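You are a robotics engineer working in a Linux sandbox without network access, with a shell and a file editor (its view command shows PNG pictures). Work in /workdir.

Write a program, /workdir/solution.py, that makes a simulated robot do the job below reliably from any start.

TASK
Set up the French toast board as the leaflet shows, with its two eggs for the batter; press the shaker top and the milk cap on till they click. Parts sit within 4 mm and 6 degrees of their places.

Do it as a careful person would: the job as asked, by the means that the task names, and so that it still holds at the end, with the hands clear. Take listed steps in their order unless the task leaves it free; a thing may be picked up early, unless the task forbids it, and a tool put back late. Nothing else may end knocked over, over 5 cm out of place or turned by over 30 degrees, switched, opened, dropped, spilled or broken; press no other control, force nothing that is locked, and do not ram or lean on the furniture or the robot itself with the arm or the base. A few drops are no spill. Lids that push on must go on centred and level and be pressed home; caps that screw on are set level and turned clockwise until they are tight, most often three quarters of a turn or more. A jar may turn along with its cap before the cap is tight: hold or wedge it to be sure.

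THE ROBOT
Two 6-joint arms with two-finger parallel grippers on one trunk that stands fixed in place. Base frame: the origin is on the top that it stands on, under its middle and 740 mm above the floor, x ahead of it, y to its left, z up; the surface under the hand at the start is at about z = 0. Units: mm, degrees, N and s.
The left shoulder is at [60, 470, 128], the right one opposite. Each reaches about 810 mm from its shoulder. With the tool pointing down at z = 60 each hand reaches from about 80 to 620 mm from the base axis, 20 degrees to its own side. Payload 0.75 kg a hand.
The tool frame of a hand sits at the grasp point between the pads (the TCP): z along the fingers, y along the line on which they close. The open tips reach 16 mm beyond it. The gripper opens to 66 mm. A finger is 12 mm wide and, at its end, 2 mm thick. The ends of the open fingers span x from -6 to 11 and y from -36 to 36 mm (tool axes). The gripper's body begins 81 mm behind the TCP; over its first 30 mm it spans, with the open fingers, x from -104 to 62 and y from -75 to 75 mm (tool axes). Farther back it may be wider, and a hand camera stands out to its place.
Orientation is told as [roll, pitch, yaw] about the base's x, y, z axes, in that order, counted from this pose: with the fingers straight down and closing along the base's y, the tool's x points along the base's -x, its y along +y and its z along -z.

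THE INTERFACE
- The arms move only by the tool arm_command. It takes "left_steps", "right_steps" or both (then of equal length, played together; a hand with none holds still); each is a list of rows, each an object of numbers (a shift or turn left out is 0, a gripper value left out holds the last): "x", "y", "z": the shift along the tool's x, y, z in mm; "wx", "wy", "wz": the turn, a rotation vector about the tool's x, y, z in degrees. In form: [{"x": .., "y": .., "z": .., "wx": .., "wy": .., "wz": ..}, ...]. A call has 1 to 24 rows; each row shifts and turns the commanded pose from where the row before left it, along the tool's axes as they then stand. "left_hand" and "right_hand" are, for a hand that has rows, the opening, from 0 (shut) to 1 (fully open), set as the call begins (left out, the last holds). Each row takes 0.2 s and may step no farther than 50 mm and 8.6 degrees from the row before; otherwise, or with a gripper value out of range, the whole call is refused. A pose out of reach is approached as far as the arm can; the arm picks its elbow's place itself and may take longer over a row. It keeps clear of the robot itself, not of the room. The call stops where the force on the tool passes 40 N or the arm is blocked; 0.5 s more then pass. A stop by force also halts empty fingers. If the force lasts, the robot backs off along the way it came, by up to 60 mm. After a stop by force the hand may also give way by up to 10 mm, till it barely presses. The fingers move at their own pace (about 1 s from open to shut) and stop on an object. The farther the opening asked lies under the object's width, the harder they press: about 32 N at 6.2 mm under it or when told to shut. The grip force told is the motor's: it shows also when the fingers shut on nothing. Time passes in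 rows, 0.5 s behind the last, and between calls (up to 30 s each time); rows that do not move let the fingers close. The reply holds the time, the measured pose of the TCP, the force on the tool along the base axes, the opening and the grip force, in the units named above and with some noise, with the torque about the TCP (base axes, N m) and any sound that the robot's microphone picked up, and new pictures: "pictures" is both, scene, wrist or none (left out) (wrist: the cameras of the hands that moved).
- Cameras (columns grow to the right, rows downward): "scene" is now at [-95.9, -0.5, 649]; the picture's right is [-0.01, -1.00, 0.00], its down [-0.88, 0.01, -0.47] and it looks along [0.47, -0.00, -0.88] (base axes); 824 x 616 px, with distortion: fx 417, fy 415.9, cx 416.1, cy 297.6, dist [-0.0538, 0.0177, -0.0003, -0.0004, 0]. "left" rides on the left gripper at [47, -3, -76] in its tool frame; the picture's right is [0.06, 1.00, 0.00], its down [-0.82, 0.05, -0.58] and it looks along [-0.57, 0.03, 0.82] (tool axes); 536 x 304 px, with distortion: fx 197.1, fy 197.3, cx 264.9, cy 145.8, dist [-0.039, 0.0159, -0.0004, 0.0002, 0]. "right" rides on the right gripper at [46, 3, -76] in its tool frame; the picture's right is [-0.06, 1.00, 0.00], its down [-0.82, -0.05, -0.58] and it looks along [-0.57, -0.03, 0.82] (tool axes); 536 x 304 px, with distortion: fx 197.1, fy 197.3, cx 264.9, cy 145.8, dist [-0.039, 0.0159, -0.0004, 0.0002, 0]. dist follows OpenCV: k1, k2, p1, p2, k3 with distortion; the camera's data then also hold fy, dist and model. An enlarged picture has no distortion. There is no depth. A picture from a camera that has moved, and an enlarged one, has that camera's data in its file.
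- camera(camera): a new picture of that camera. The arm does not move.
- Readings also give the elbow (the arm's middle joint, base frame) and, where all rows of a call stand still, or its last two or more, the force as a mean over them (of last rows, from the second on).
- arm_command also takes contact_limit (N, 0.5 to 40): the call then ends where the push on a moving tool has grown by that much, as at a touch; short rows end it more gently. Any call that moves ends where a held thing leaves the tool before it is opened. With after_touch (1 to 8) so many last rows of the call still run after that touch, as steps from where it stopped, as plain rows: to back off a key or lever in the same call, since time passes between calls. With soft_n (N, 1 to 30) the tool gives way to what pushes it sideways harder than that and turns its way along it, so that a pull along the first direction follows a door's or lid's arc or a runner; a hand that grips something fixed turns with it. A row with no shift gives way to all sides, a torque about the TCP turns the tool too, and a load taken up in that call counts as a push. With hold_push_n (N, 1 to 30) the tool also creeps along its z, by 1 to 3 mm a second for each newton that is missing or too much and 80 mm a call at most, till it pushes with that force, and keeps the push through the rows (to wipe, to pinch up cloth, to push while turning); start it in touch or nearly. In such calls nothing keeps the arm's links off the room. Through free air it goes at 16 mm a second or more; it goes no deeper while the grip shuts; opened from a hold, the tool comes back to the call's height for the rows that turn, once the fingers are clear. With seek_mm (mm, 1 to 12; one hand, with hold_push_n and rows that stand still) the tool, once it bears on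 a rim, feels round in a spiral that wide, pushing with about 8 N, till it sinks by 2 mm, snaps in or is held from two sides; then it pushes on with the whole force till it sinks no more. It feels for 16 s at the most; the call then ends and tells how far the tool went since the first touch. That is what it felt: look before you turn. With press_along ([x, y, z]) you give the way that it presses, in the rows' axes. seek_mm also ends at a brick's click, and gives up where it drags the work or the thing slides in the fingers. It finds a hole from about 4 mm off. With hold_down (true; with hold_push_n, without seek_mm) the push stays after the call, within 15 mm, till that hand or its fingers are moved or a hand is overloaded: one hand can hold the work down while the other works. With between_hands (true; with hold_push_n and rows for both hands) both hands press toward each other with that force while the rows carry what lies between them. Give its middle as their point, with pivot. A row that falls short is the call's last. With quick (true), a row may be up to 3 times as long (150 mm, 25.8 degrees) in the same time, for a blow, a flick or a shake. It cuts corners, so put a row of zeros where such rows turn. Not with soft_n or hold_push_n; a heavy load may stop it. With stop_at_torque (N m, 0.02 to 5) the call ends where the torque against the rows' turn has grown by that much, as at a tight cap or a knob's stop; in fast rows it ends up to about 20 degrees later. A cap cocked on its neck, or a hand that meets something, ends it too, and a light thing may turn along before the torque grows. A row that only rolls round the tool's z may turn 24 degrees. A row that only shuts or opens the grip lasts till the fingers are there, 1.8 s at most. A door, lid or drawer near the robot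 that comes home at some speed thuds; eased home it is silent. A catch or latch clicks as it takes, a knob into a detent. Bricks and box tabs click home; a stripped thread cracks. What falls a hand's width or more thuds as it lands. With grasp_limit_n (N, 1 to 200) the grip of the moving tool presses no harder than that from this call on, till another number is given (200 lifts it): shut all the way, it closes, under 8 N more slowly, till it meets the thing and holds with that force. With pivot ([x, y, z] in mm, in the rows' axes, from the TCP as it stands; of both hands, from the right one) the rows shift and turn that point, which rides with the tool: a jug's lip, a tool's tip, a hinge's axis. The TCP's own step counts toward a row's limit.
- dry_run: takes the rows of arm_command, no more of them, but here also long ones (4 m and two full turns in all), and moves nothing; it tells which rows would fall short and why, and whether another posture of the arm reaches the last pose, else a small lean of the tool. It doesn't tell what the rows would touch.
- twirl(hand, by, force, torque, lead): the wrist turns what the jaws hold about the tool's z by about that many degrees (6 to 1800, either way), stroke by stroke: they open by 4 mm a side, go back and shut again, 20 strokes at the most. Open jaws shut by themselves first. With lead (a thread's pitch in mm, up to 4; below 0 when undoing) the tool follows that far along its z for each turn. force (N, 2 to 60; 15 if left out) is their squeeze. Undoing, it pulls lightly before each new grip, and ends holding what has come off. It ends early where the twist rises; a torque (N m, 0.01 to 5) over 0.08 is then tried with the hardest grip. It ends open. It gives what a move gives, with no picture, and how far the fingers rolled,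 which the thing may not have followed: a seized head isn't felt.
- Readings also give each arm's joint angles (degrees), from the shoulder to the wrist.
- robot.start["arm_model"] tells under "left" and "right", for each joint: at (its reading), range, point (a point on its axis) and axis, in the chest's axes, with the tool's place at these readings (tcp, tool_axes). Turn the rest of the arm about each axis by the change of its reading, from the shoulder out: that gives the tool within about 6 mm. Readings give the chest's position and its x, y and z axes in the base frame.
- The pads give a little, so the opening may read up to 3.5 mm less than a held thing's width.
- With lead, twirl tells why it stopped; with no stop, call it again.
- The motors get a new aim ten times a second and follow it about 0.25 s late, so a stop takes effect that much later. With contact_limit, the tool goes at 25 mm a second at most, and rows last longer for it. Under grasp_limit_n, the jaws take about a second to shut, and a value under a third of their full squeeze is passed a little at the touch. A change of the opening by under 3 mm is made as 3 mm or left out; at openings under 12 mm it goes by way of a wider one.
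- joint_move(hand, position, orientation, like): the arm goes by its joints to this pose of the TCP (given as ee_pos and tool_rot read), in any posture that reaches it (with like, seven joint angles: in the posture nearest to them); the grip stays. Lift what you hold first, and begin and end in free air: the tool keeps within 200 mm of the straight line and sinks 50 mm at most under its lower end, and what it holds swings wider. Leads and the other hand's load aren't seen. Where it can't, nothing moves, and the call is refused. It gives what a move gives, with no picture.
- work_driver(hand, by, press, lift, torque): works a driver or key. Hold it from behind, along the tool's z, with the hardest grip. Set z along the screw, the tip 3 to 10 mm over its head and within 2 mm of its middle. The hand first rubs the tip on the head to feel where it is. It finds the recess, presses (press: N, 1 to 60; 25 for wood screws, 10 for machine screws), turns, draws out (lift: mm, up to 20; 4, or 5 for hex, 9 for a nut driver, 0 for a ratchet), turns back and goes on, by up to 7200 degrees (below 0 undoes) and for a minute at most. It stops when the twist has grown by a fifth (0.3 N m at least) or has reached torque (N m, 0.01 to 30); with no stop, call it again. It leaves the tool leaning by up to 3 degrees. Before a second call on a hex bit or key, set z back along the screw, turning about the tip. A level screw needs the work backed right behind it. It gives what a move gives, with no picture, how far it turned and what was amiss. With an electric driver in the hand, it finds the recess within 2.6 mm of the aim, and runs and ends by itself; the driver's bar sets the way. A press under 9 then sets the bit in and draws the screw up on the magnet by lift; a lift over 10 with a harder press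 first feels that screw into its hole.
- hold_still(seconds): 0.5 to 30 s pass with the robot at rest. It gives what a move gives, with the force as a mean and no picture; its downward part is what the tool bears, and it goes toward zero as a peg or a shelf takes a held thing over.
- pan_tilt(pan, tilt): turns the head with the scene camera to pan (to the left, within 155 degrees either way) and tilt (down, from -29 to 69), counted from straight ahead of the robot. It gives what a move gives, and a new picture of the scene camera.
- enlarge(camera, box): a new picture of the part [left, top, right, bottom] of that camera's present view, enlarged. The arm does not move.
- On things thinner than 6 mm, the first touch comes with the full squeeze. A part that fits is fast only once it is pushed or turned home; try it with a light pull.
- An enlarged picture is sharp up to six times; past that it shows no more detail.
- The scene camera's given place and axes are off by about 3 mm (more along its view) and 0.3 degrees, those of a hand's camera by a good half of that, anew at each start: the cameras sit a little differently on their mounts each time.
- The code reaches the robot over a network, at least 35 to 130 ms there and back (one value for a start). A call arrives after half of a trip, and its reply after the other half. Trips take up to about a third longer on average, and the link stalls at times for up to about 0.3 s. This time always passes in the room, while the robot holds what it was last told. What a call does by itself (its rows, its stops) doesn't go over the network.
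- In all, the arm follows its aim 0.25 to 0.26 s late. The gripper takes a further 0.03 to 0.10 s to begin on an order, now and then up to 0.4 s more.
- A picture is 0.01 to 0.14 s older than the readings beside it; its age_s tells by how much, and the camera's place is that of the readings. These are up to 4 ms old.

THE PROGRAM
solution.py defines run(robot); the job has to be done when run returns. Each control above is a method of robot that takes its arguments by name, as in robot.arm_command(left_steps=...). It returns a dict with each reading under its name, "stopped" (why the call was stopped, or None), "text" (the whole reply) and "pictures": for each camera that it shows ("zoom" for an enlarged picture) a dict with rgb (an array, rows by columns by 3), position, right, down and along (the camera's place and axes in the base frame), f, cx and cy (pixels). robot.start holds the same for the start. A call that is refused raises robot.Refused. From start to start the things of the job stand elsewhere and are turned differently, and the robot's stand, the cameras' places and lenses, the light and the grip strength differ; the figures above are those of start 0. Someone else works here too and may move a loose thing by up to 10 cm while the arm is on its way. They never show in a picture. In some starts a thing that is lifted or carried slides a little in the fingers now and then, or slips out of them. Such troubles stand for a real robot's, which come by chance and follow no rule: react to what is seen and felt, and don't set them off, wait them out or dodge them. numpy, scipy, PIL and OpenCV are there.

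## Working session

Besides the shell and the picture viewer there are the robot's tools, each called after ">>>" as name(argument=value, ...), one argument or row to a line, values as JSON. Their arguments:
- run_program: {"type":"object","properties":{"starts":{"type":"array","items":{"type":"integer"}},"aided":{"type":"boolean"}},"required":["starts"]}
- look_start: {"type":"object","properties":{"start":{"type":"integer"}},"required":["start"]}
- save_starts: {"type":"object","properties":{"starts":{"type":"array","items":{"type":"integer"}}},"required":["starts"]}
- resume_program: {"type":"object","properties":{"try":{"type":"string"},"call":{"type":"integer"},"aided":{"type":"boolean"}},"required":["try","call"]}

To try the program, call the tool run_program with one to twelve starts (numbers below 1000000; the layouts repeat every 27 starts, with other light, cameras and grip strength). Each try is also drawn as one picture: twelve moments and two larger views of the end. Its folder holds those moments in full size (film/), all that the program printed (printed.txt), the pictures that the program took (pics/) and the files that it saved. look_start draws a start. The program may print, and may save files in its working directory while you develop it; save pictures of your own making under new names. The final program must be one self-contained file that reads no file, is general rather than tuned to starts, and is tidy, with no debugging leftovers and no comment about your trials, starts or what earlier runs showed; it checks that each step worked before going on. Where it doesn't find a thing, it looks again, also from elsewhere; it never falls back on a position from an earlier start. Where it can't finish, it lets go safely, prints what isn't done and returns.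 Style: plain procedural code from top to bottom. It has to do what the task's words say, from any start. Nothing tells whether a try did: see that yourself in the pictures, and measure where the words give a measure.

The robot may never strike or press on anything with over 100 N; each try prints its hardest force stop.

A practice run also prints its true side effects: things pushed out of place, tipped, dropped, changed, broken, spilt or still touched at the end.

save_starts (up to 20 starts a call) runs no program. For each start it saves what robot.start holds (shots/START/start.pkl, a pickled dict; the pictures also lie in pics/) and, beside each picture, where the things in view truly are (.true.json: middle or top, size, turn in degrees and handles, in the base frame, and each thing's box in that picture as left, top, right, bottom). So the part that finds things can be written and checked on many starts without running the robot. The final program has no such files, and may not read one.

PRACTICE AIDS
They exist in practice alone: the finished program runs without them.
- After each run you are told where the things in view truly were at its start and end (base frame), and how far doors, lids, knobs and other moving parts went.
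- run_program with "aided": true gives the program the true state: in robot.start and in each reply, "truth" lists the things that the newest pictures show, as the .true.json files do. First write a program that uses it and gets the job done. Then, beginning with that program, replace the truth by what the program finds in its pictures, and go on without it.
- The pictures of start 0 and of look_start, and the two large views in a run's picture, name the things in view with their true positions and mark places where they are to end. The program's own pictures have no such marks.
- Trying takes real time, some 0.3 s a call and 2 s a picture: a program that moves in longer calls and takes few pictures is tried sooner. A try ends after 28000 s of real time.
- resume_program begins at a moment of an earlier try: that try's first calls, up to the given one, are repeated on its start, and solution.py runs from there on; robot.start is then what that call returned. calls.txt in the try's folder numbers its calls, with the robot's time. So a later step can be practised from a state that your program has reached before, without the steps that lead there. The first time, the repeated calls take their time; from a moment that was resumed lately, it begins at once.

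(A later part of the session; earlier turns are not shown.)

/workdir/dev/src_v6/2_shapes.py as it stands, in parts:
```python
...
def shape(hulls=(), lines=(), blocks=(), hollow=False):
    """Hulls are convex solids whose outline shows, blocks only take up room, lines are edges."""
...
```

```bash
cd /workdir; sed -n 1250,1643p solution.py
```

```text
        if come is not None and in_reach(job, arm, lid.pose @ grip):
            return Record(arm=arm, grip=grip, come=come)
    return None


def attempt(job, action, *arguments):
    """Carries the action out, and tells whether it went as planned."""
    try:
        action(job, *arguments)
    except (Setback, job.robot.Refused) as trouble:
        print(f"Setback: {trouble}")
        return False
    return True


def insist(job, action, *arguments):
    return any(attempt(job, action, *arguments) for _ in range(3))


# Looking with the hands

def look_at(job, arm, point, swivel, slant, distances, but=None):
    """The hand's view of this point from above, or None if the arm can't get there. It ends parked."""
    maps, cloud = obstacles(job), hand_wire(66)
    outward = np.degrees(np.arctan2(*(point - arm.shoulder)[1::-1]))
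    attitude = turn([0, 0, outward + swivel]) @ turn([0, -slant, 0]) @ DOWN
    for distance in distances:
        above = way_in(arm, pose(point - distance * attitude @ unit(np.array([-0.3, 0, 1])), attitude), cloud, maps)
        if above is not None:
            view = hand_view(job, arm, but) if attempt(job, swing, arm, above) else None
            insist(job, park, arm)
            return view
    return None


def look_at_board(job, arm):
    """Finds the arm's errors from views of the board in several postures."""
    for swivel, slant in ((0, 10), (45, 25), (-45, 25)):
        look_at(job, arm, apply(job.board.pose, [0, 0, BOARD_TOP]), swivel, slant, (150, 180, 210))


def measure(job, thing):
    """Finds where the thing has come to rest, from the scene camera and the hands' last views."""
    if thing.pose is None:
        return
    views = [close_view(job, thing, thing.pose), *thing.glimpses]
    fit = fit_thing(job, thing, thing.pose, views, 2.5, 2.5, 2.5, thing.kind.play)
    if fit.trust > 0.55:
        thing.pose, thing.lean, thing.glimpses = fit.pose, KNOWN_LEAN, []
    else:
        thing.pose, thing.lean = None, ANY_LEAN


def look_closer(job, thing):
    """Makes sure how a thing lies that may have fallen, with the nearer hand's camera.
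    An egg's tilt hardly shows from its end, so it is looked at from two sides as well."""
    middle = apply(thing.pose, thing.kind.middle)
    sides = [(0, 15), *(((45, 42), (-45, 42)) if thing.kind.form is EGG else ())]
    arms = sorted(job.arms, key=lambda arm: np.linalg.norm(middle - arm.shoulder))
    views = []
    for swivel, slant in sides:
        for arm in arms:
            view = look_at(job, arm, middle, swivel, slant, (60, 110), thing)
            if view:
                views.append(view)
                break
    if views:
        fit = refine(job, thing, thing.pose, [*views, close_view(job, thing, thing.pose)], ANY_LEAN, False)
        thing.pose, thing.lean = (fit.pose, KNOWN_LEAN) if fit.trust > 0.55 else (None, ANY_LEAN)


def look_from_elsewhere(job):
    """Searches with the hands' cameras for the things that the scene camera doesn't show."""
    for arm in job.arms:
        for angle, reach in ((0, 240), (30, 300), (60, 340), (75, 280)):
            missing = [thing for thing in job.things if thing.pose is None]
            tool = pose(arm.shoulder) @ yawed(-arm.side * angle) @ pose([reach, 0, 140], DOWN)
            if missing and can_swing(arm, tool, hand_wire(66), obstacles(job), 25):
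                view = attempt(job, swing, arm, tool) and hand_view(job, arm)
                insist(job, park, arm)
                for thing in missing if view else ():
                    search(job, thing, [view], False)


def spot(job, arm, thing, with_scene=False):
    """Makes sure where the resting thing is, with the hand's camera and if need be the scene camera too."""
    before, views = thing.pose, [hand_view(job, arm, thing)]
    if with_scene:
        views.append(close_view(job, thing, before))
    fit = fit_thing(job, thing, before, views, 3, 2.5 + with_scene, 0.5 + thing.lean / 3, 2)
    shift = np.linalg.norm((fit.pose - before) @ [*thing.kind.mark, 1])
    if fit.trust > 0.55 and shift < 6 or fit.trust > 0.48 and shift < 2.5 and with_scene:
        thing.pose = fit.pose
    elif not with_scene:
        spot(job, arm, thing, True)
    else:
        thing.pose = fit.pose if fit.trust > 0.55 else None
        raise Setback(f"the {thing.name} is not where it was")


def reachable_goal(thing, plan):
    """The goal, spun no more than it takes for the arm to get there with the thing as it is now held."""
    for yaw in sorted(range(-45, 46, 3), key=abs) if thing.kind.spins else (0,):
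        tool = plan.goal @ yawed(yaw) @ inverse(plan.arm.held)
        if all(within_limits(joints_for(plan.arm, raised(tool, height)), 3) for height in (0, plan.entry + 13)):
            return plan.goal @ yawed(yaw)
    raise Setback(f"the {thing.name} has slid so that its place is out of reach")


def check_hold(job, thing, plan):
    """Measures with both cameras how the thing sits in the fingers. An egg that has rolled
    there is to go in as it is, and is righted afterwards."""
    arm = plan.arm
    views = [hand_view(job, arm, thing)]
    guess = tool_pose(arm) @ arm.held
    views.append(close_view(job, thing, guess))
    spin = thing.kind.play
    fit = fit_thing(job, thing, guess, views, 2.5, 3, 3, spin)
    if fit.share < 0.65:
        slid = fit_thing(job, thing, guess, views, 6, 9, 10, 3 * spin)
        slid = fit_thing(job, thing, slid.pose, views, 2.5, 3, 3, spin)
        if slid.share > fit.share + 0.12:
            fit = slid
    if fit.trust < 0.55:
        fit = max(fit, fit_thing(job, thing, guess, views[:1], 2.5, 3, 3, spin), key=lambda fit: fit.trust)
    if fit.trust < 0.42:
        raise Setback(f"the {thing.name} is not in the hand as it should be")
    before, arm.held = arm.held, inverse(tool_pose(arm)) @ fit.pose
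    rolled = inverse(before) @ arm.held
    if thing.kind.form is EGG and tilt(rolled[:3, 2]) > 12:
        plan.goal = plan.goal @ motion(np.r_[0, 0, 0, turn_of(rolled)], thing.kind.middle)
    plan.goal = reachable_goal(thing, plan)


# Moving things

def height_over(arm, tool):
    return (tool_pose(arm) - tool)[2, 3]


def lower(job, arm, tool, rim=20):
    """Feels the way straight down toward this pose till the hand bears; gives how far above it that is.
    Above the height of the rim, a halt is taken for the joints' friction for longer."""
    heights, sags, forces = [height_over(arm, tool)], [arm.sag], []
    while heights[-1] > -6:
        reply = follow(job, arm, [raised(tool, heights[-1] - depth) for depth in (1.5, 3)], 0.5)
        heights.append(height_over(arm, tool))
        sags.append(arm.sag)
        forces.append(reply[f"{arm.name}_wrist_force"][2])
        patience = 2 if heights[-1] < 2 else 4 if heights[-1] < rim + 2.5 else 10
        stuck = len(heights) > patience and heights[-1 - patience] - heights[-1] < 0.5 * patience
        if stuck or forces[-1] > (np.median(forces[:3]) + 4.5 if heights[-1] < 2 else 16):
            arm.sag = sags[-1 - (patience if stuck else 1)]
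            break
    follow(job, arm, [raised(tool, heights[-1])], 0)
    return heights[-1]


def pick(job, thing, plan):
    arm = plan.arm
    set_fingers(job, arm, plan.gap)
    swing(job, arm, plan.come)
    spot(job, arm, thing)
    glide(job, arm, raised(thing.pose @ plan.grip, 45))
    settle(job, arm, raised(thing.pose @ plan.grip, 42), 1.5)
    spot(job, arm, thing)
    glide(job, arm, raised(thing.pose @ plan.grip, 3), 4, contact_limit=14)
    spot(job, arm, thing)
    settle(job, arm, thing.pose @ plan.grip, 1)
    held = inverse(tool_pose(arm)) @ thing.pose
    if np.linalg.norm((held @ plan.grip)[:3, 3]) > 4:
        raise Setback(f"the fingers don't get to the {thing.name}")
    set_fingers(job, arm, 0, thing.kind.squeeze)
    if not max(plan.width - 5, 0.5) < arm.gap < plan.width + 1.5:
        raise Setback(f"the fingers haven't closed on the {thing.name} alone")
    arm.held, arm.least_gap = held, arm.gap / 3
    plan.origin, thing.pose, thing.lean = thing.pose, None, ANY_LEAN


def tip_in(job, arm, seat):
    """Dips a corner of the square foot into its hole, draws it against the walls, and rights it."""
    def tool(shift, depth, lean):
        return tipped(job, seat, shift, depth, lean) @ inverse(arm.held)

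    glide(job, arm, tool(-3, -8, 12), 10)
    for depth in (-4, 0, 3.2):
        settle(job, arm, tool(-3, depth, 12), 1)
    follow(job, arm, paced([tool(-3, 3.2, 12), tool(3, 3.2, 12)], 2)
           + between(tool(3, 3.2, 12), tool(3, 5, 0), eased(8)), 0)


def put(job, thing, plan):
    arm = plan.arm
    glide(job, arm, plan.across[0], 10)
    follow(job, arm, plan.across[1:])
    if in_place(plan.origin, plan.goal):
        lower(job, arm, plan.goal @ inverse(arm.held))
        return
    check_hold(job, thing, plan)
    for _ in range(3):
        glide(job, arm, raised(plan.goal, plan.entry + 13) @ inverse(arm.held), 10)
        settle(job, arm, raised(plan.goal, plan.entry + 11) @ inverse(arm.held), 2)
        check_hold(job, thing, plan)
        if plan.tips:
            tip_in(job, arm, plan.goal)
        if lower(job, arm, plan.goal @ inverse(arm.held), plan.entry) < plan.entry - 4:
            return
    raise Setback(f"the {thing.name} doesn't go in")


def put_back(job, plan):
    arm = plan.arm
    if arm.held is None:
        return
    nearest = min(range(len(plan.across)), key=lambda k: np.abs(plan.across[k] - tool_pose(arm)).max())
    glide(job, arm, plan.across[nearest], 10)
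    follow(job, arm, plan.across[nearest::-1])
    glide(job, arm, raised(plan.origin, 20) @ inverse(arm.held), 8)
    lower(job, arm, plan.origin @ inverse(arm.held))


def let_go(job, thing, plan):
    arm = plan.arm
    thing.last = tool_pose(arm)
    if arm.held is not None:
        thing.pose, arm.held = tool_pose(arm) @ arm.held, None
    set_fingers(job, arm, plan.gap)


def withdraw(job, arm, thing):
    """Takes the empty hand out from among the things, looks back at this one, and parks."""
    tool, there = tool_pose(arm), [] if thing.pose is None else [body(thing)]
    way = way_out(arm, tool, hand_wire(arm.gap), obstacles(job, thing), there)
    for waypoint in way or [raised(tool, np.clip(260 - tool[2, 3], 0, 150))]:
        glide(job, arm, waypoint, 10)
    thing.glimpses = [hand_view(job, arm, thing)]
    park(job, arm)


def move(job, thing):
    twist = in_place(thing.pose, seat_pose(thing))
    thing.twists += twist
    plan = plan_move(job, thing, thing.pose, seat_pose(thing)) if twist else plan_step(job, thing)
    if plan is None and twist:
        raise Setback(f"there is no way to turn the {thing.name} in its place")
    if plan is None:
        thing.pose, thing.failures = None, []
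        raise Setback(f"there is no way to bring the {thing.name} to its place")
    clicks = job.clicks
    if attempt(job, pick, thing, plan) and attempt(job, put, thing, plan):
        let_go(job, thing, plan)
        thing.pose = raised(thing.pose, min((plan.goal - thing.pose)[2, 3] + 1, 0))
        thing.tried, thing.clicked = True, job.clicks > clicks
    else:
        thing.failures.append(plan.origin @ plan.grip)
        insist(job, put_back, plan)
        let_go(job, thing, plan)
    insist(job, withdraw, plan.arm, thing)
    measure(job, thing)


def push_home(job, lid, plan):
    """Pushes with shut fingers straight down on the lid, ever harder, till it clicks."""
    arm, clicks = plan.arm, job.clicks
    set_fingers(job, arm, 0, 20)
    swing(job, arm, plan.come)
    glide(job, arm, raised(lid.pose @ plan.grip, 40))
    spot(job, arm, lid)
    tool = lid.pose @ plan.grip
    glide(job, arm, raised(tool, 12), 8)
    settle(job, arm, raised(tool, 10), 1.5)
    if lower(job, arm, tool) < -4:
        raise Setback(f"the fingers have missed the {lid.name}")
    rest = arm.sag
    rates = [true_tool(arm, arm.joints + nudge, arm.errors) - tool_pose(arm) for nudge in np.eye(6) / 100]
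    give = -np.degrees(np.degrees(100 * np.array(rates)[:, 2, 3]) / STIFFNESS)
    try:
        for _ in range(24):
            arm.sag = arm.sag + 2.5 * give
            reply = follow(job, arm, [raised(tool, height_over(arm, tool))], 0.5)
            if job.clicks > clicks or reply[f"{arm.name}_wrist_force"][2] > 37 or height_over(arm, tool) < -12:
                break
    finally:
        arm.sag = rest
    follow(job, arm, [raised(tool, height_over(arm, tool) + 2)], 0)


def press(job, lid):
    plan = plan_press(job, lid)
    if plan is None:
        raise Setback(f"there is no way to press the {lid.name}")
    clicks = job.clicks
    lid.presses.append(lid.pose @ plan.grip)
    attempt(job, push_home, lid, plan)
    lid.clicked = job.clicks > clicks
    insist(job, withdraw, plan.arm, lid)
    measure(job, lid)


# The job

# The leaflet's steps: the part, what it sits on, its place there, and how deep it goes in
LEAFLET = [
    *(("tub", "board", (*at, HOLE_FLOOR), 14) for at in OVALS),
    *(("egg", "board", (*at, HOLE_FLOOR), 14) for at in EGG_HOLES),
    ("milk", "board", (*MILK_HOLE, HOLE_FLOOR), 14),
    ("cap", "milk", (0, 0, 101.3), 9),
    ("shaker", "board", (*SQUARE_HOLE, HOLE_FLOOR), 14),
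    ("top", "shaker", (0, 0, 67), 12),
    ("vanilla", "board", (*VANILLA_HOLE, HOLE_FLOOR), 14),
    ("fork", "board", (*TUBE, BOARD_TOP), 42),
]


def make_thing(name, **more):
    """Lean is how far its tilt is in doubt, glimpses are views of it from the hand that left it."""
    return Record(name=name, kind=KINDS[name], pose=None, lean=KNOWN_LEAN, glimpses=[], last=None, tried=False, **more)


def make_job(robot):
    job = Record(robot=robot, level=np.eye(4), clicks=0, parts=[],
                 board=make_thing("board"), trays=[make_thing("tray"), make_thing("tray")],
                 arms=[make_arm("left", 1, [200, 560, 260]), make_arm("right", -1, [250, -480, 300])])
    for name, on, place, entry in LEAFLET:
        base = next(thing for thing in [job.board, *job.parts] if thing.name == on)
        job.parts.append(make_thing(name, base=base, seat=pose(place), entry=entry, clicked=False,
                                    attempts=0, twists=0, failures=[], presses=[]))
    job.things = [job.board, *job.trays, *job.parts]
    return job


def share_out(job):
    """Gives each of two like parts the nearer of their places."""
    for pair in twins(job) if job.board.pose is not None else ():
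        middle = [*pair[0].kind.middle, 1]
        ways = np.sqrt([[np.linalg.norm((part.pose - seat_pose(owner)) @ middle) for owner in pair] for part in pair])
        if ways[0, 1] + ways[1, 0] < ways[0, 0] + ways[1, 1]:
            trade(*pair)


def is_seated(part):
    """Whether the part is in its place. One that fits there at any turn is trued up a few times at most."""
    if part.pose is None or seat_pose(part) is None or not in_place(part.pose, seat_pose(part)):
        return False
    offset = inverse(seat_pose(part)) @ part.pose
    true = misturn(part.kind, heading(offset)) < 5 and np.linalg.norm(apply(offset, part.kind.middle)[:2]) < 3.7
    return true or part.kind.spins and part.twists > 3


def is_done(job, part):
    return is_seated(part) and (part.clicked or part.base is job.board)


def in_doubt(part):
    """Whether it takes a closer look to tell how the part lies."""
    return part.pose is not None and (part.lean == ANY_LEAN or part.kind.form is EGG and tilt(part.pose[:3, 2]) > 6)


def work(job):
    """Takes the steps in their order, each till it is done; gives the parts that aren't."""
    while True:
        for part in filter(in_doubt, job.parts):
            look_closer(job, part)
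        share_out(job)
        todo = [part for part in job.parts if not is_done(job, part)]
        if not todo or todo[0].attempts == 12:
            return todo
        part = todo[0]
        if part.pose is None or seat_pose(part) is None or job.board.pose is None:
            survey(job)
            look_from_elsewhere(job)
        else:
            attempt(job, press if is_seated(part) else move, part)
            survey(job)
        part.attempts += 1


def run(robot):
    job = make_job(robot)
    read(job, robot.start)
    for arm in job.arms:
        insist(job, park, arm)
    job.whole = robot.pan_tilt(pan=0, tilt=54)["pictures"]["scene"]
    survey(job)
    if job.board.pose is None:
        look_from_elsewhere(job)
    if job.board.pose is None:
        print("Nothing is done: the board was not found.")
        return
    for arm in job.arms:
        look_at_board(job, arm)
    look_from_elsewhere(job)
    left = work(job)
    print("Not done: " + ", ".join(part.name for part in left) if left else "The board is set up.")
```

```bash
cd /workdir; sed -n '560,720p' runs/040_start245/calls.txt | awk '{printf "%s:%s:%s ", $1,$2,$4} END {print ""}'; ls runs/040_start245/pics | grep png | tail -75 | tr '\n' ' '; ls dev; cat dev/build.sh
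```

```text
560:661.3:enlarge 561:662.5:arm_command 562:663.5:arm_command 563:664.5:arm_command 564:665.5:arm_command 565:666.5:arm_command 566:667.5:arm_command 567:668.5:arm_command 568:669.5:arm_command 569:670.3:arm_command 570:672.7:arm_command 571:674.6:arm_command 572:675.8:arm_command 573:676.9:hold_still 574:677.0:enlarge 575:678.7:joint_move 576:680.3:joint_move 577:680.4:enlarge 578:680.7:enlarge 579:680.8:enlarge 580:680.9:enlarge 581:681.2:enlarge 582:681.9:dry_run 583:682.2:dry_run 584:684.6:arm_command 585:686.5:joint_move 586:688.5:joint_move 587:689.5:hold_still 588:689.6:enlarge 589:690.8:arm_command 590:691.8:arm_command 591:692.9:hold_still 592:693.0:enlarge 593:696.0:arm_command 594:697.1:hold_still 595:697.2:enlarge 596:698.3:arm_command 597:699.3:arm_command 598:701.7:arm_command 599:703.1:arm_command 600:707.5:arm_command 601:712.0:arm_command 602:716.4:arm_command 603:720.8:arm_command 604:723.0:arm_command 605:724.0:hold_still 606:724.1:enlarge 607:724.4:enlarge 608:725.6:arm_command 609:726.6:arm_command 610:727.7:hold_still 611:727.8:enlarge 612:728.0:enlarge 613:729.2:arm_command 614:730.2:arm_command 615:731.2:arm_command 616:732.3:arm_command 617:733.3:arm_command 618:734.3:arm_command 619:735.3:arm_command 620:736.3:arm_command 621:737.3:arm_command 622:738.3:arm_command 623:739.3:arm_command 624:740.3:arm_command 625:741.3:arm_command 626:742.3:arm_command 627:743.4:arm_command 628:744.4:arm_command 629:745.4:arm_command 630:746.4:arm_command 631:747.4:arm_command 632:748.4:arm_command 633:749.4:arm_command 634:750.4:arm_command 635:751.2:arm_command 636:753.6:arm_command 637:755.5:arm_command 638:758.5:arm_command 639:759.6:hold_still 640:759.7:enlarge 641:761.6:joint_move 642:763.3:joint_move 643:765.0:joint_move 644:765.0:enlarge 645:765.3:enlarge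 646:765.5:enlarge 647:765.6:enlarge 648:765.9:enlarge 649:766.4:dry_run 650:766.6:dry_run 651:768.6:arm_command 652:770.5:joint_move 653:772.4:joint_move 654:773.5:hold_still 655:773.6:enlarge 656:774.8:arm_command 657:775.8:arm_command 658:776.8:arm_command 659:777.9:hold_still 660:778.0:enlarge 661:781.0:arm_command 662:782.1:hold_still 663:782.2:enlarge 664:783.4:arm_command 665:784.4:arm_command 666:785.4:arm_command 667:787.8:arm_command 668:788.8:arm_command 669:792.0:arm_command 670:793.0:arm_command 671:794.0:arm_command 672:795.0:arm_command 673:795.8:arm_command 674:798.2:arm_command 675:800.0:arm_command 676:801.5:arm_command 677:802.5:hold_still 678:802.6:enlarge 679:804.7:joint_move 680:806.6:joint_move 681:806.7:enlarge 682:807.0:enlarge 683:807.1:enlarge 684:807.3:enlarge 685:807.5:enlarge 686:807.9:enlarge 687:809.1:dry_run 688:809.2:dry_run 689:811.5:arm_command 690:813.3:joint_move 691:815.1:joint_move 692:816.2:hold_still 693:816.3:enlarge 694:817.6:arm_command 695:818.6:arm_command 696:819.7:hold_still 697:819.8:enlarge 698:823.2:arm_command 699:824.3:hold_still 700:824.4:enlarge 701:825.6:arm_command 702:828.0:arm_command 703:829.0:arm_command 704:832.9:arm_command 705:833.9:arm_command 706:834.9:arm_command 707:835.9:arm_command 708:836.7:arm_command 709:839.5:arm_command 710:841.4:arm_command 711:842.8:arm_command 712:843.9:hold_still 713:844.0:enlarge 714:845.9:joint_move 715:847.7:joint_move 716:847.8:enlarge 717:848.0:enlarge 718:848.2:enlarge 719:848.3:enlarge 720:848.6:enlarge 
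438_zoom.png 442_zoom.png 446_zoom.png 453_zoom.png 454_zoom.png 459_zoom.png 460_zoom.png 485_zoom.png 489_zoom.png 490_zoom.png 491_zoom.png 492_zoom.png 498_zoom.png 502_zoom.png 505_zoom.png 512_zoom.png 513_zoom.png 519_zoom.png 520_zoom.png 535_zoom.png 538_zoom.png 539_zoom.png 540_zoom.png 541_zoom.png 549_zoom.png 572_zoom.png 575_zoom.png 576_zoom.png 577_zoom.png 578_zoom.png 585_zoom.png 589_zoom.png 592_zoom.png 600_zoom.png 601_zoom.png 605_zoom.png 606_zoom.png 621_zoom.png 624_zoom.png 625_zoom.png 626_zoom.png 627_zoom.png 628_zoom.png 635_zoom.png 639_zoom.png 642_zoom.png 654_zoom.png 655_zoom.png 659_zoom.png 660_zoom.png 689_zoom.png 693_zoom.png 694_zoom.png 695_zoom.png 696_zoom.png 697_zoom.png 704_zoom.png 710_zoom.png 713_zoom.png 728_zoom.png 731_zoom.png 732_zoom.png 733_zoom.png 734_zoom.png 735_zoom.png 736_zoom.png 744_zoom.png 748_zoom.png 751_zoom.png 764_zoom.png 767_zoom.png 768_zoom.png 769_zoom.png 770_zoom.png 771_zoom.png __pycache__
a.jpg
a.png
addtray.py
b.png
base.py
build.sh
bundle.pkl
bundle.py
bundle0.pkl
cols.py
diag.py
drop.txt
e.py
e040.txt
ed.py
ends.py
errmodel.py
final.py
fitboard.py
fric.pkl
fric.py
grip0.py
harness.py
jointlog.py
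jumps.py
m1.txt
m2.txt
mc.py
models.py
moved.py
p0.txt
p1.txt
part.sh
parts0.py
parts1.py
plot.py
probe_dry.py
rect.py
replay.py
restore.py
resume.txt
resume_extra.txt
scat.py
sheet.py
sheet0.png
sheet1.png
sheet2.png
show_b.py
src
src_v1
src_v2
src_v3
src_v4
src_v5
src_v6
sum.sh
t.py
t2.py
testfall.py
testfind.py
testfork.py
testplan.py
testsurvey.py
vis.py
wrist.pkl
wristfit.py
x_drop.py
x_drop2.py
x_flip.py
x_servo.py
#!/bin/bash
cd /workdir/dev
if [ "$1" = final ]; then cat src/[1-9]_*.py > ../solution.py; else cat src/[1-9]_*.py harness.py $2 > ../solution.py; fi
python -c "import ast;ast.parse(open('/workdir/solution.py').read())"
```

View /workdir/runs/040_start245/film.png

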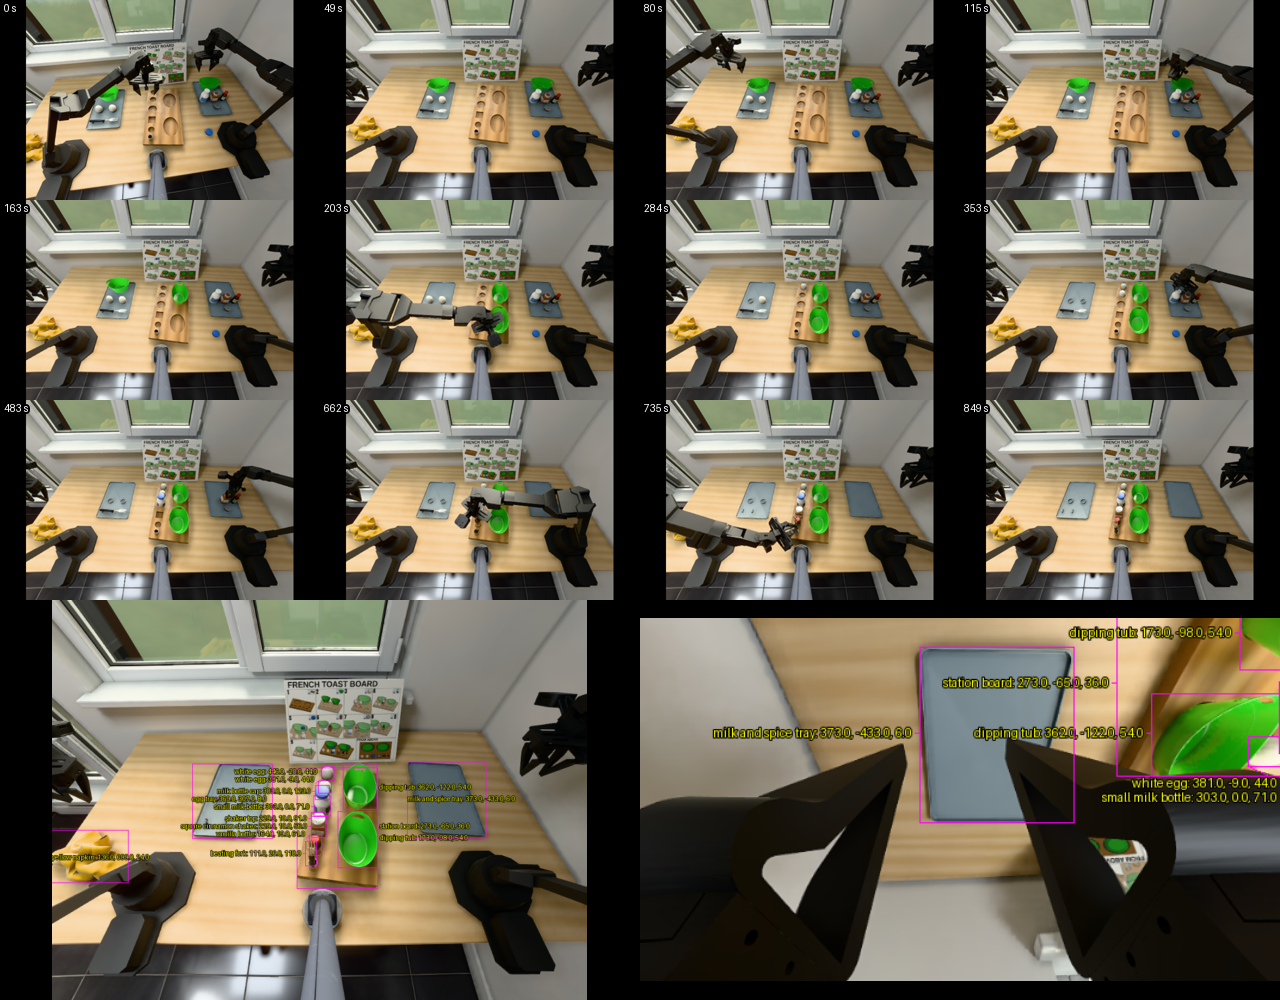

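```bash
cd /workdir; cat > dev/strip.py <<'EOF'
import sys, cv2, numpy as np
run, out, cols = sys.argv[1], sys.argv[2], int(sys.argv[3]); ims=[]
for n in sys.argv[4:]:
    im=cv2.imread(f'/workdir/runs/{run}/pics/{int(n):03d}_zoom.png'); im=cv2.resize(im,(400,int(400*im.shape[0]/im.shape[1])))
    c=np.zeros((300,400,3),np.uint8); c[:im.shape[0]]=im[:300]; cv2.putText(c,n,(4,18),0,0.6,(0,255,255),2); ims.append(c)
while len(ims)%cols: ims.append(ims[0]*0)
cv2.imwrite(out,np.vstack([np.hstack(ims[i:i+cols]) for i in range(0,len(ims),cols)]))
EOF
python3 dev/strip.py 040_start245 dev/a.png 4 621 624 628 689 693 697 704 710 713 728 731 735 736 744 748 751 764 767 771 606; cat dev/harness.py; cat dev/replay.py; cat dev/x_drop.py
```

```text
# ---- development harness ----
import sys as _sys, time as _time, pickle as _pickle
_sys.path.insert(0, '/workdir/dev')
np.set_printoptions(linewidth=220, suppress=True, precision=2)
_D = Record(out=None, job=None, n=0, t0=_time.time(), truth=[], pic=0)
def dbg(*a): print(f"[{_D.n}]", *a, file=_D.out, flush=True)
class _Log:
    def __init__(s, robot):
        s._r = robot; s.start = robot.start; s.Refused = robot.Refused; s._f = open('log.pkl', 'wb'); s._put('start', {}, robot.start)
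    def _put(s, name, kw, r):
        q = dict(r); q['pictures'] = {c: {k: v for k, v in p.items() if k != 'rgb'} for c, p in r.get('pictures', {}).items()}
        _pickle.dump((_D.n, name, kw, q), s._f); s._f.flush()
        if r.get('pictures'): _D.truth = r.get('truth', []); _D.pic += 1
        if r.get('stopped'): dbg('STOPPED', r['stopped'])
        for k in r:
            if 'sound' in k or 'heard' in k or 'click' in k: dbg('SOUND', r[k], 'F', r['left_wrist_force'], r['right_wrist_force'])
    def __getattr__(s, name):
        def call(**kw):
            _D.n += 1
            r = getattr(s._r, name)(**kw); s._put(name, kw, r); return r
        return call
_TN = {'board': 'station board', 'tub': 'dipping tub', 'vanilla': 'vanilla bottle', 'cap': 'milk bottle cap', 'shaker': 'square cinnamon shaker', 'milk': 'small milk bottle', 'egg': 'white egg', 'fork': 'beating fork', 'top': 'shaker top', 'tray': 'tray'}
_MID = {'board': 36, 'tub': 38.5, 'vanilla': 44.5, 'cap': 6.2, 'shaker': 39.5, 'milk': 55, 'egg': 28, 'fork': 88, 'top': 8.2, 'tray': 6}
def _truth(thing):
    c = apply(thing.pose, [0, 0, _MID[thing.name]]); ts = [t for t in _D.truth if _TN[thing.name] in t['name'] and 'centre' in t]
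    if not ts: return ''
    t = min(ts, key=lambda t: np.linalg.norm(c - t['centre']))
    return f"| e-t {(c - t['centre']).round(1)} yaw {t.get('yaw')} tilt {t.get('tilt')} z {t.get('foot_top_z')[0]}"
def _overlay(tag, views, bodies, others):
    ims = []
    for v in views:
        im = np.clip(v.image - 25, 0, 255).astype(np.uint8)
        P, n, _ = edge_points(v, bodies, others, 6)
        if len(P):
            uv = project(v, P); r, g = edge_offsets(v, uv, n, 2); ok = (np.abs(r) < 1.2) & (alignment(v.grain, uv, n) > 0.1)
            for (a, b), k in zip(uv, ok): cv2.circle(im, (int(a * 16), int(b * 16)), 14, (0, 255, 255) if k else (255, 0, 255), -1, cv2.LINE_AA, 4)
        ims.append(cv2.resize(im, (int(im.shape[1] * 400 / im.shape[0]), 400), interpolation=cv2.INTER_AREA if im.shape[0] > 400 else cv2.INTER_CUBIC))
    cv2.imwrite(f'o{_D.n:04d}_{tag}.jpg', np.hstack(ims)[..., ::-1], [1, 88])
def _wrap(name):
    def deco(f):
        g = globals()[name]; globals()[name] = lambda *a, **k: f(g, *a, **k)
    return deco
@_wrap('match')
def _(g, views, bodies, others, pivot, spread):
    f = _D.fit = g(views, bodies, others, pivot, spread)
    _overlay('cal' if spread.shape[1] > 6 else 'fit', views, [(s, getattr(f, 'change', np.eye(4)) @ T) for s, T in bodies], others)
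    f.twist = spread @ f.amounts if f.count else None
    return f
@_wrap('fit_thing')
def _(g, job, thing, guess, views, *a, **k):
    r = g(job, thing, guess, views, *a, **k); f = _D.fit; t = Record(name=thing.name, pose=r.pose)
    dbg('  fit', _sys._getframe(3 if _sys._getframe(2).f_code.co_name == 'refine' else 2).f_code.co_name, thing.name, len(views), f'share {r.share:.2f}/{f.outline:.2f} n {f.count} d', None if f.twist is None else f.twist.round(1), r.pose[:3, 3].round(1), f'yaw {heading(r.pose):.1f} tilt {tilt(r.pose[:3,2]):.1f}', _truth(t))
    return r
@_wrap('hand_view')
def _(g, job, arm, *a, **k):
    v = g(job, arm, *a, **k); f = _D.fit
    dbg('  cal', arm.name, f'share {f.share:.2f} n {f.count} d', None if f.twist is None else f.twist.round(1), 'off', arm.errors[:6].round(1))
    return v
@_wrap('likeness')
def _(g, job, thing, views):
    r = g(job, thing, views); _D.hm.append(f'{thing.name[:3]} {r:.2f}'); return r
@_wrap('in_reach')
def _(g, job, arm, tool):
    r = g(job, arm, tool)
    if not r: dbg('  unreachable', arm.name, tool[:3, 3].round(), joints_for(arm, tool).round())
    return r
@_wrap('survey')
def _(g, job):
    _D.hm = []; g(job); dbg('SURVEY', *_D.hm)
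    for p in job.parts:
        if p.tried and p.pose is not None and seat_pose(p) is not None and (p is _D.part or not is_seated(p)):
            dbg('SEAT', p.name, twist_of(inverse(seat_pose(p)) @ p.pose, np.zeros(3)).round(1), is_seated(p), p.clicked)
_D.part = None
@_wrap('plan_move')
def _(g, job, thing, origin, *a, **k):
    t = _time.time(); p = g(job, thing, origin, *a, **k); _D.part = thing
    if _sys._getframe(2).f_code.co_name == 'plan_relay' and (p is None or origin is not thing.pose): return p
    dbg('PLAN', thing.name, None if p is None else f"{p.arm.name} gap {p.gap} tilt {tilt(-(origin @ p.grip)[:3,2]):.0f} q {joints_for(p.arm, origin @ p.grip).round()} -> {joints_for(p.arm, p.goal @ p.grip).round()}", f'{_time.time()-t:.1f}s total {_time.time()-_D.t0:.0f}s pics {_D.pic}')
    _D.goal = None if p is None else p.goal
    return p
@_wrap('follow')
def _(g, job, arm, path, *a, **k):
    r = g(job, arm, path, *a, **k); T = tool_pose(arm)
    if arm.held is None: dbg('    go', len(path), 'miss', twist_of(T @ inverse(path[-1]), path[-1][:3, 3]).round(1), f'z {T[2,3]:.1f} F', np.array(r[arm.name + '_wrist_force']))
    else: dbg('    go', len(path), 'part-goal', twist_of(T @ arm.held @ inverse(_D.goal), _D.goal[:3, 3]).round(1), 'F', np.array(r[arm.name + '_wrist_force']), 'gap', arm.gap)
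    return r
@_wrap('lower')
def _(g, *a):
    h = g(*a); dbg('  LOWER', round(h, 1)); return h
@_wrap('set_fingers')
def _(g, job, arm, *a, **k):
    r = g(job, arm, *a, **k); dbg('  fingers', a, 'gap', arm.gap, 'force', r[arm.name + '_grasp_force']); return r
@_wrap('share_out')
def _(g, job):
    _pickle.dump(dict(n=_D.n, job={k: v for k, v in vars(job).items() if k not in ('robot', 'arms', 'things', 'parts', 'board', 'trays')},
        items=[{k: v for k, v in vars(x).items() if k not in ('kind', 'base', 'seat', 'entry')} for x in job.arms + job.things]), open(f'state{_D.n}.pkl', 'wb'))
    g(job)
def print(*a, _p=print, **k):
    _p(*a, **k)
    if 'file' not in k and _D.out: _p(f'[{_D.n}] PRINT', *a, file=_D.out, flush=True)
@_wrap('run')
def _(g, robot):
    _D.out = open('debug.txt', 'w')
    try:
        if robot.start['time'] > 0:
            path = open('/workdir/dev/resume.txt').read().strip(); st = _pickle.load(open(path, 'rb')); _D.n = st['n']
            job = make_job(_Log(robot)); vars(job).update(st['job'])
            for a, b in zip(job.arms + job.things, st['items']): vars(a).update(b)
            for t in job.things: t.attempts = min(getattr(t, 'attempts', 0), 1); t.last = (t.pose if t.last is None else t.last)
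            exec(open('/workdir/dev/resume_extra.txt').read())
            dbg('RESUMED', path, [p.name for p in work(job)])
        else: g(_Log(robot))
    finally: dbg('END', f'{_time.time()-_D.t0:.0f}s pics {_D.pic}')
import sys,pickle,json,glob,time,os
sys.path.insert(0,'/workdir/dev')
from parts1 import true_pose
exec(''.join(open(f).read() for f in sorted(glob.glob('/workdir/dev/src/[1-8]_*.py'))))
np.set_printoptions(linewidth=200, suppress=True, precision=2)
def load(run):
    f=open(f'/workdir/runs/{run}/log.pkl','rb'); L={}
    while True:
        try: n,name,kw,r=pickle.load(f); L[n]=(name,kw,r)
        except EOFError: return L
def view_of(run,L,n,corr=np.eye(4)):
    p=dict(L[n][2]['pictures']['zoom']); p['rgb']=cv2.imread(sorted(glob.glob(f'/workdir/runs/{run}/pics/*_zoom.png'),key=lambda f:int(f.split('/')[-1].split('_')[0]))[sum(L[k][0]=='enlarge' for k in L if k<n)])[...,::-1]
    return make_view(p,corr)
def draw(v,P,col=(0,255,255),im=None):
    im=np.clip(v.image-25,0,255).astype(np.uint8)[...,::-1].copy() if im is None else im
    for a,b in project(v,np.array(P,float)): cv2.circle(im,(int(a*16),int(b*16)),14,col,-1,cv2.LINE_AA,4)
    return im

_DROPS = {}
@_wrap('run')
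def _(g, robot):
    rng = _D.rng = np.random.default_rng(int(abs(robot.start['left_ee_pos'][0] * 10 + robot.start['right_ee_pos'][1] * 1000)))
    names = eval(open('/workdir/dev/drop.txt').read())
    for k in rng.choice(len(names), min(3, len(names)), replace=False): _DROPS[names[k]] = rng.uniform(0.12, 0.6), rng.choice([0, 22])
    g(robot)
@_wrap('put')
def _(g, job, thing, plan):
    if thing.name not in _DROPS or in_place(plan.origin, plan.goal) or robot_resumed(job): return g(job, thing, plan)
    share, lean = _DROPS.pop(thing.name); arm = plan.arm; k = max(int(share * len(plan.across)), 2)
    glide(job, arm, plan.across[0], 10); follow(job, arm, plan.across[1:k])
    rest = plan.across[k:k + 3]
    if lean and thing.kind.belt is not None or lean and thing.name == 'shaker':
        t = tool_pose(arm); t = motion(np.r_[0, 0, 0, t[:3, 1] * lean * _D.rng.choice([-1, 1])], t[:3, 3]); glide(job, arm, t @ tool_pose(arm), 10); rest = [tool_pose(arm)] * 3
    dbg('PRINT DROP', thing.name, share, lean, (tool_pose(arm) @ arm.held)[:3, 3].round())
    arm.held = None
    follow(job, arm, rest, **{arm.name + '_hand': min(arm.gap + 14, 66) / 66})
    raise Setback('dropped on purpose')
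def robot_resumed(job): return job.robot.start['time'] > 0
```

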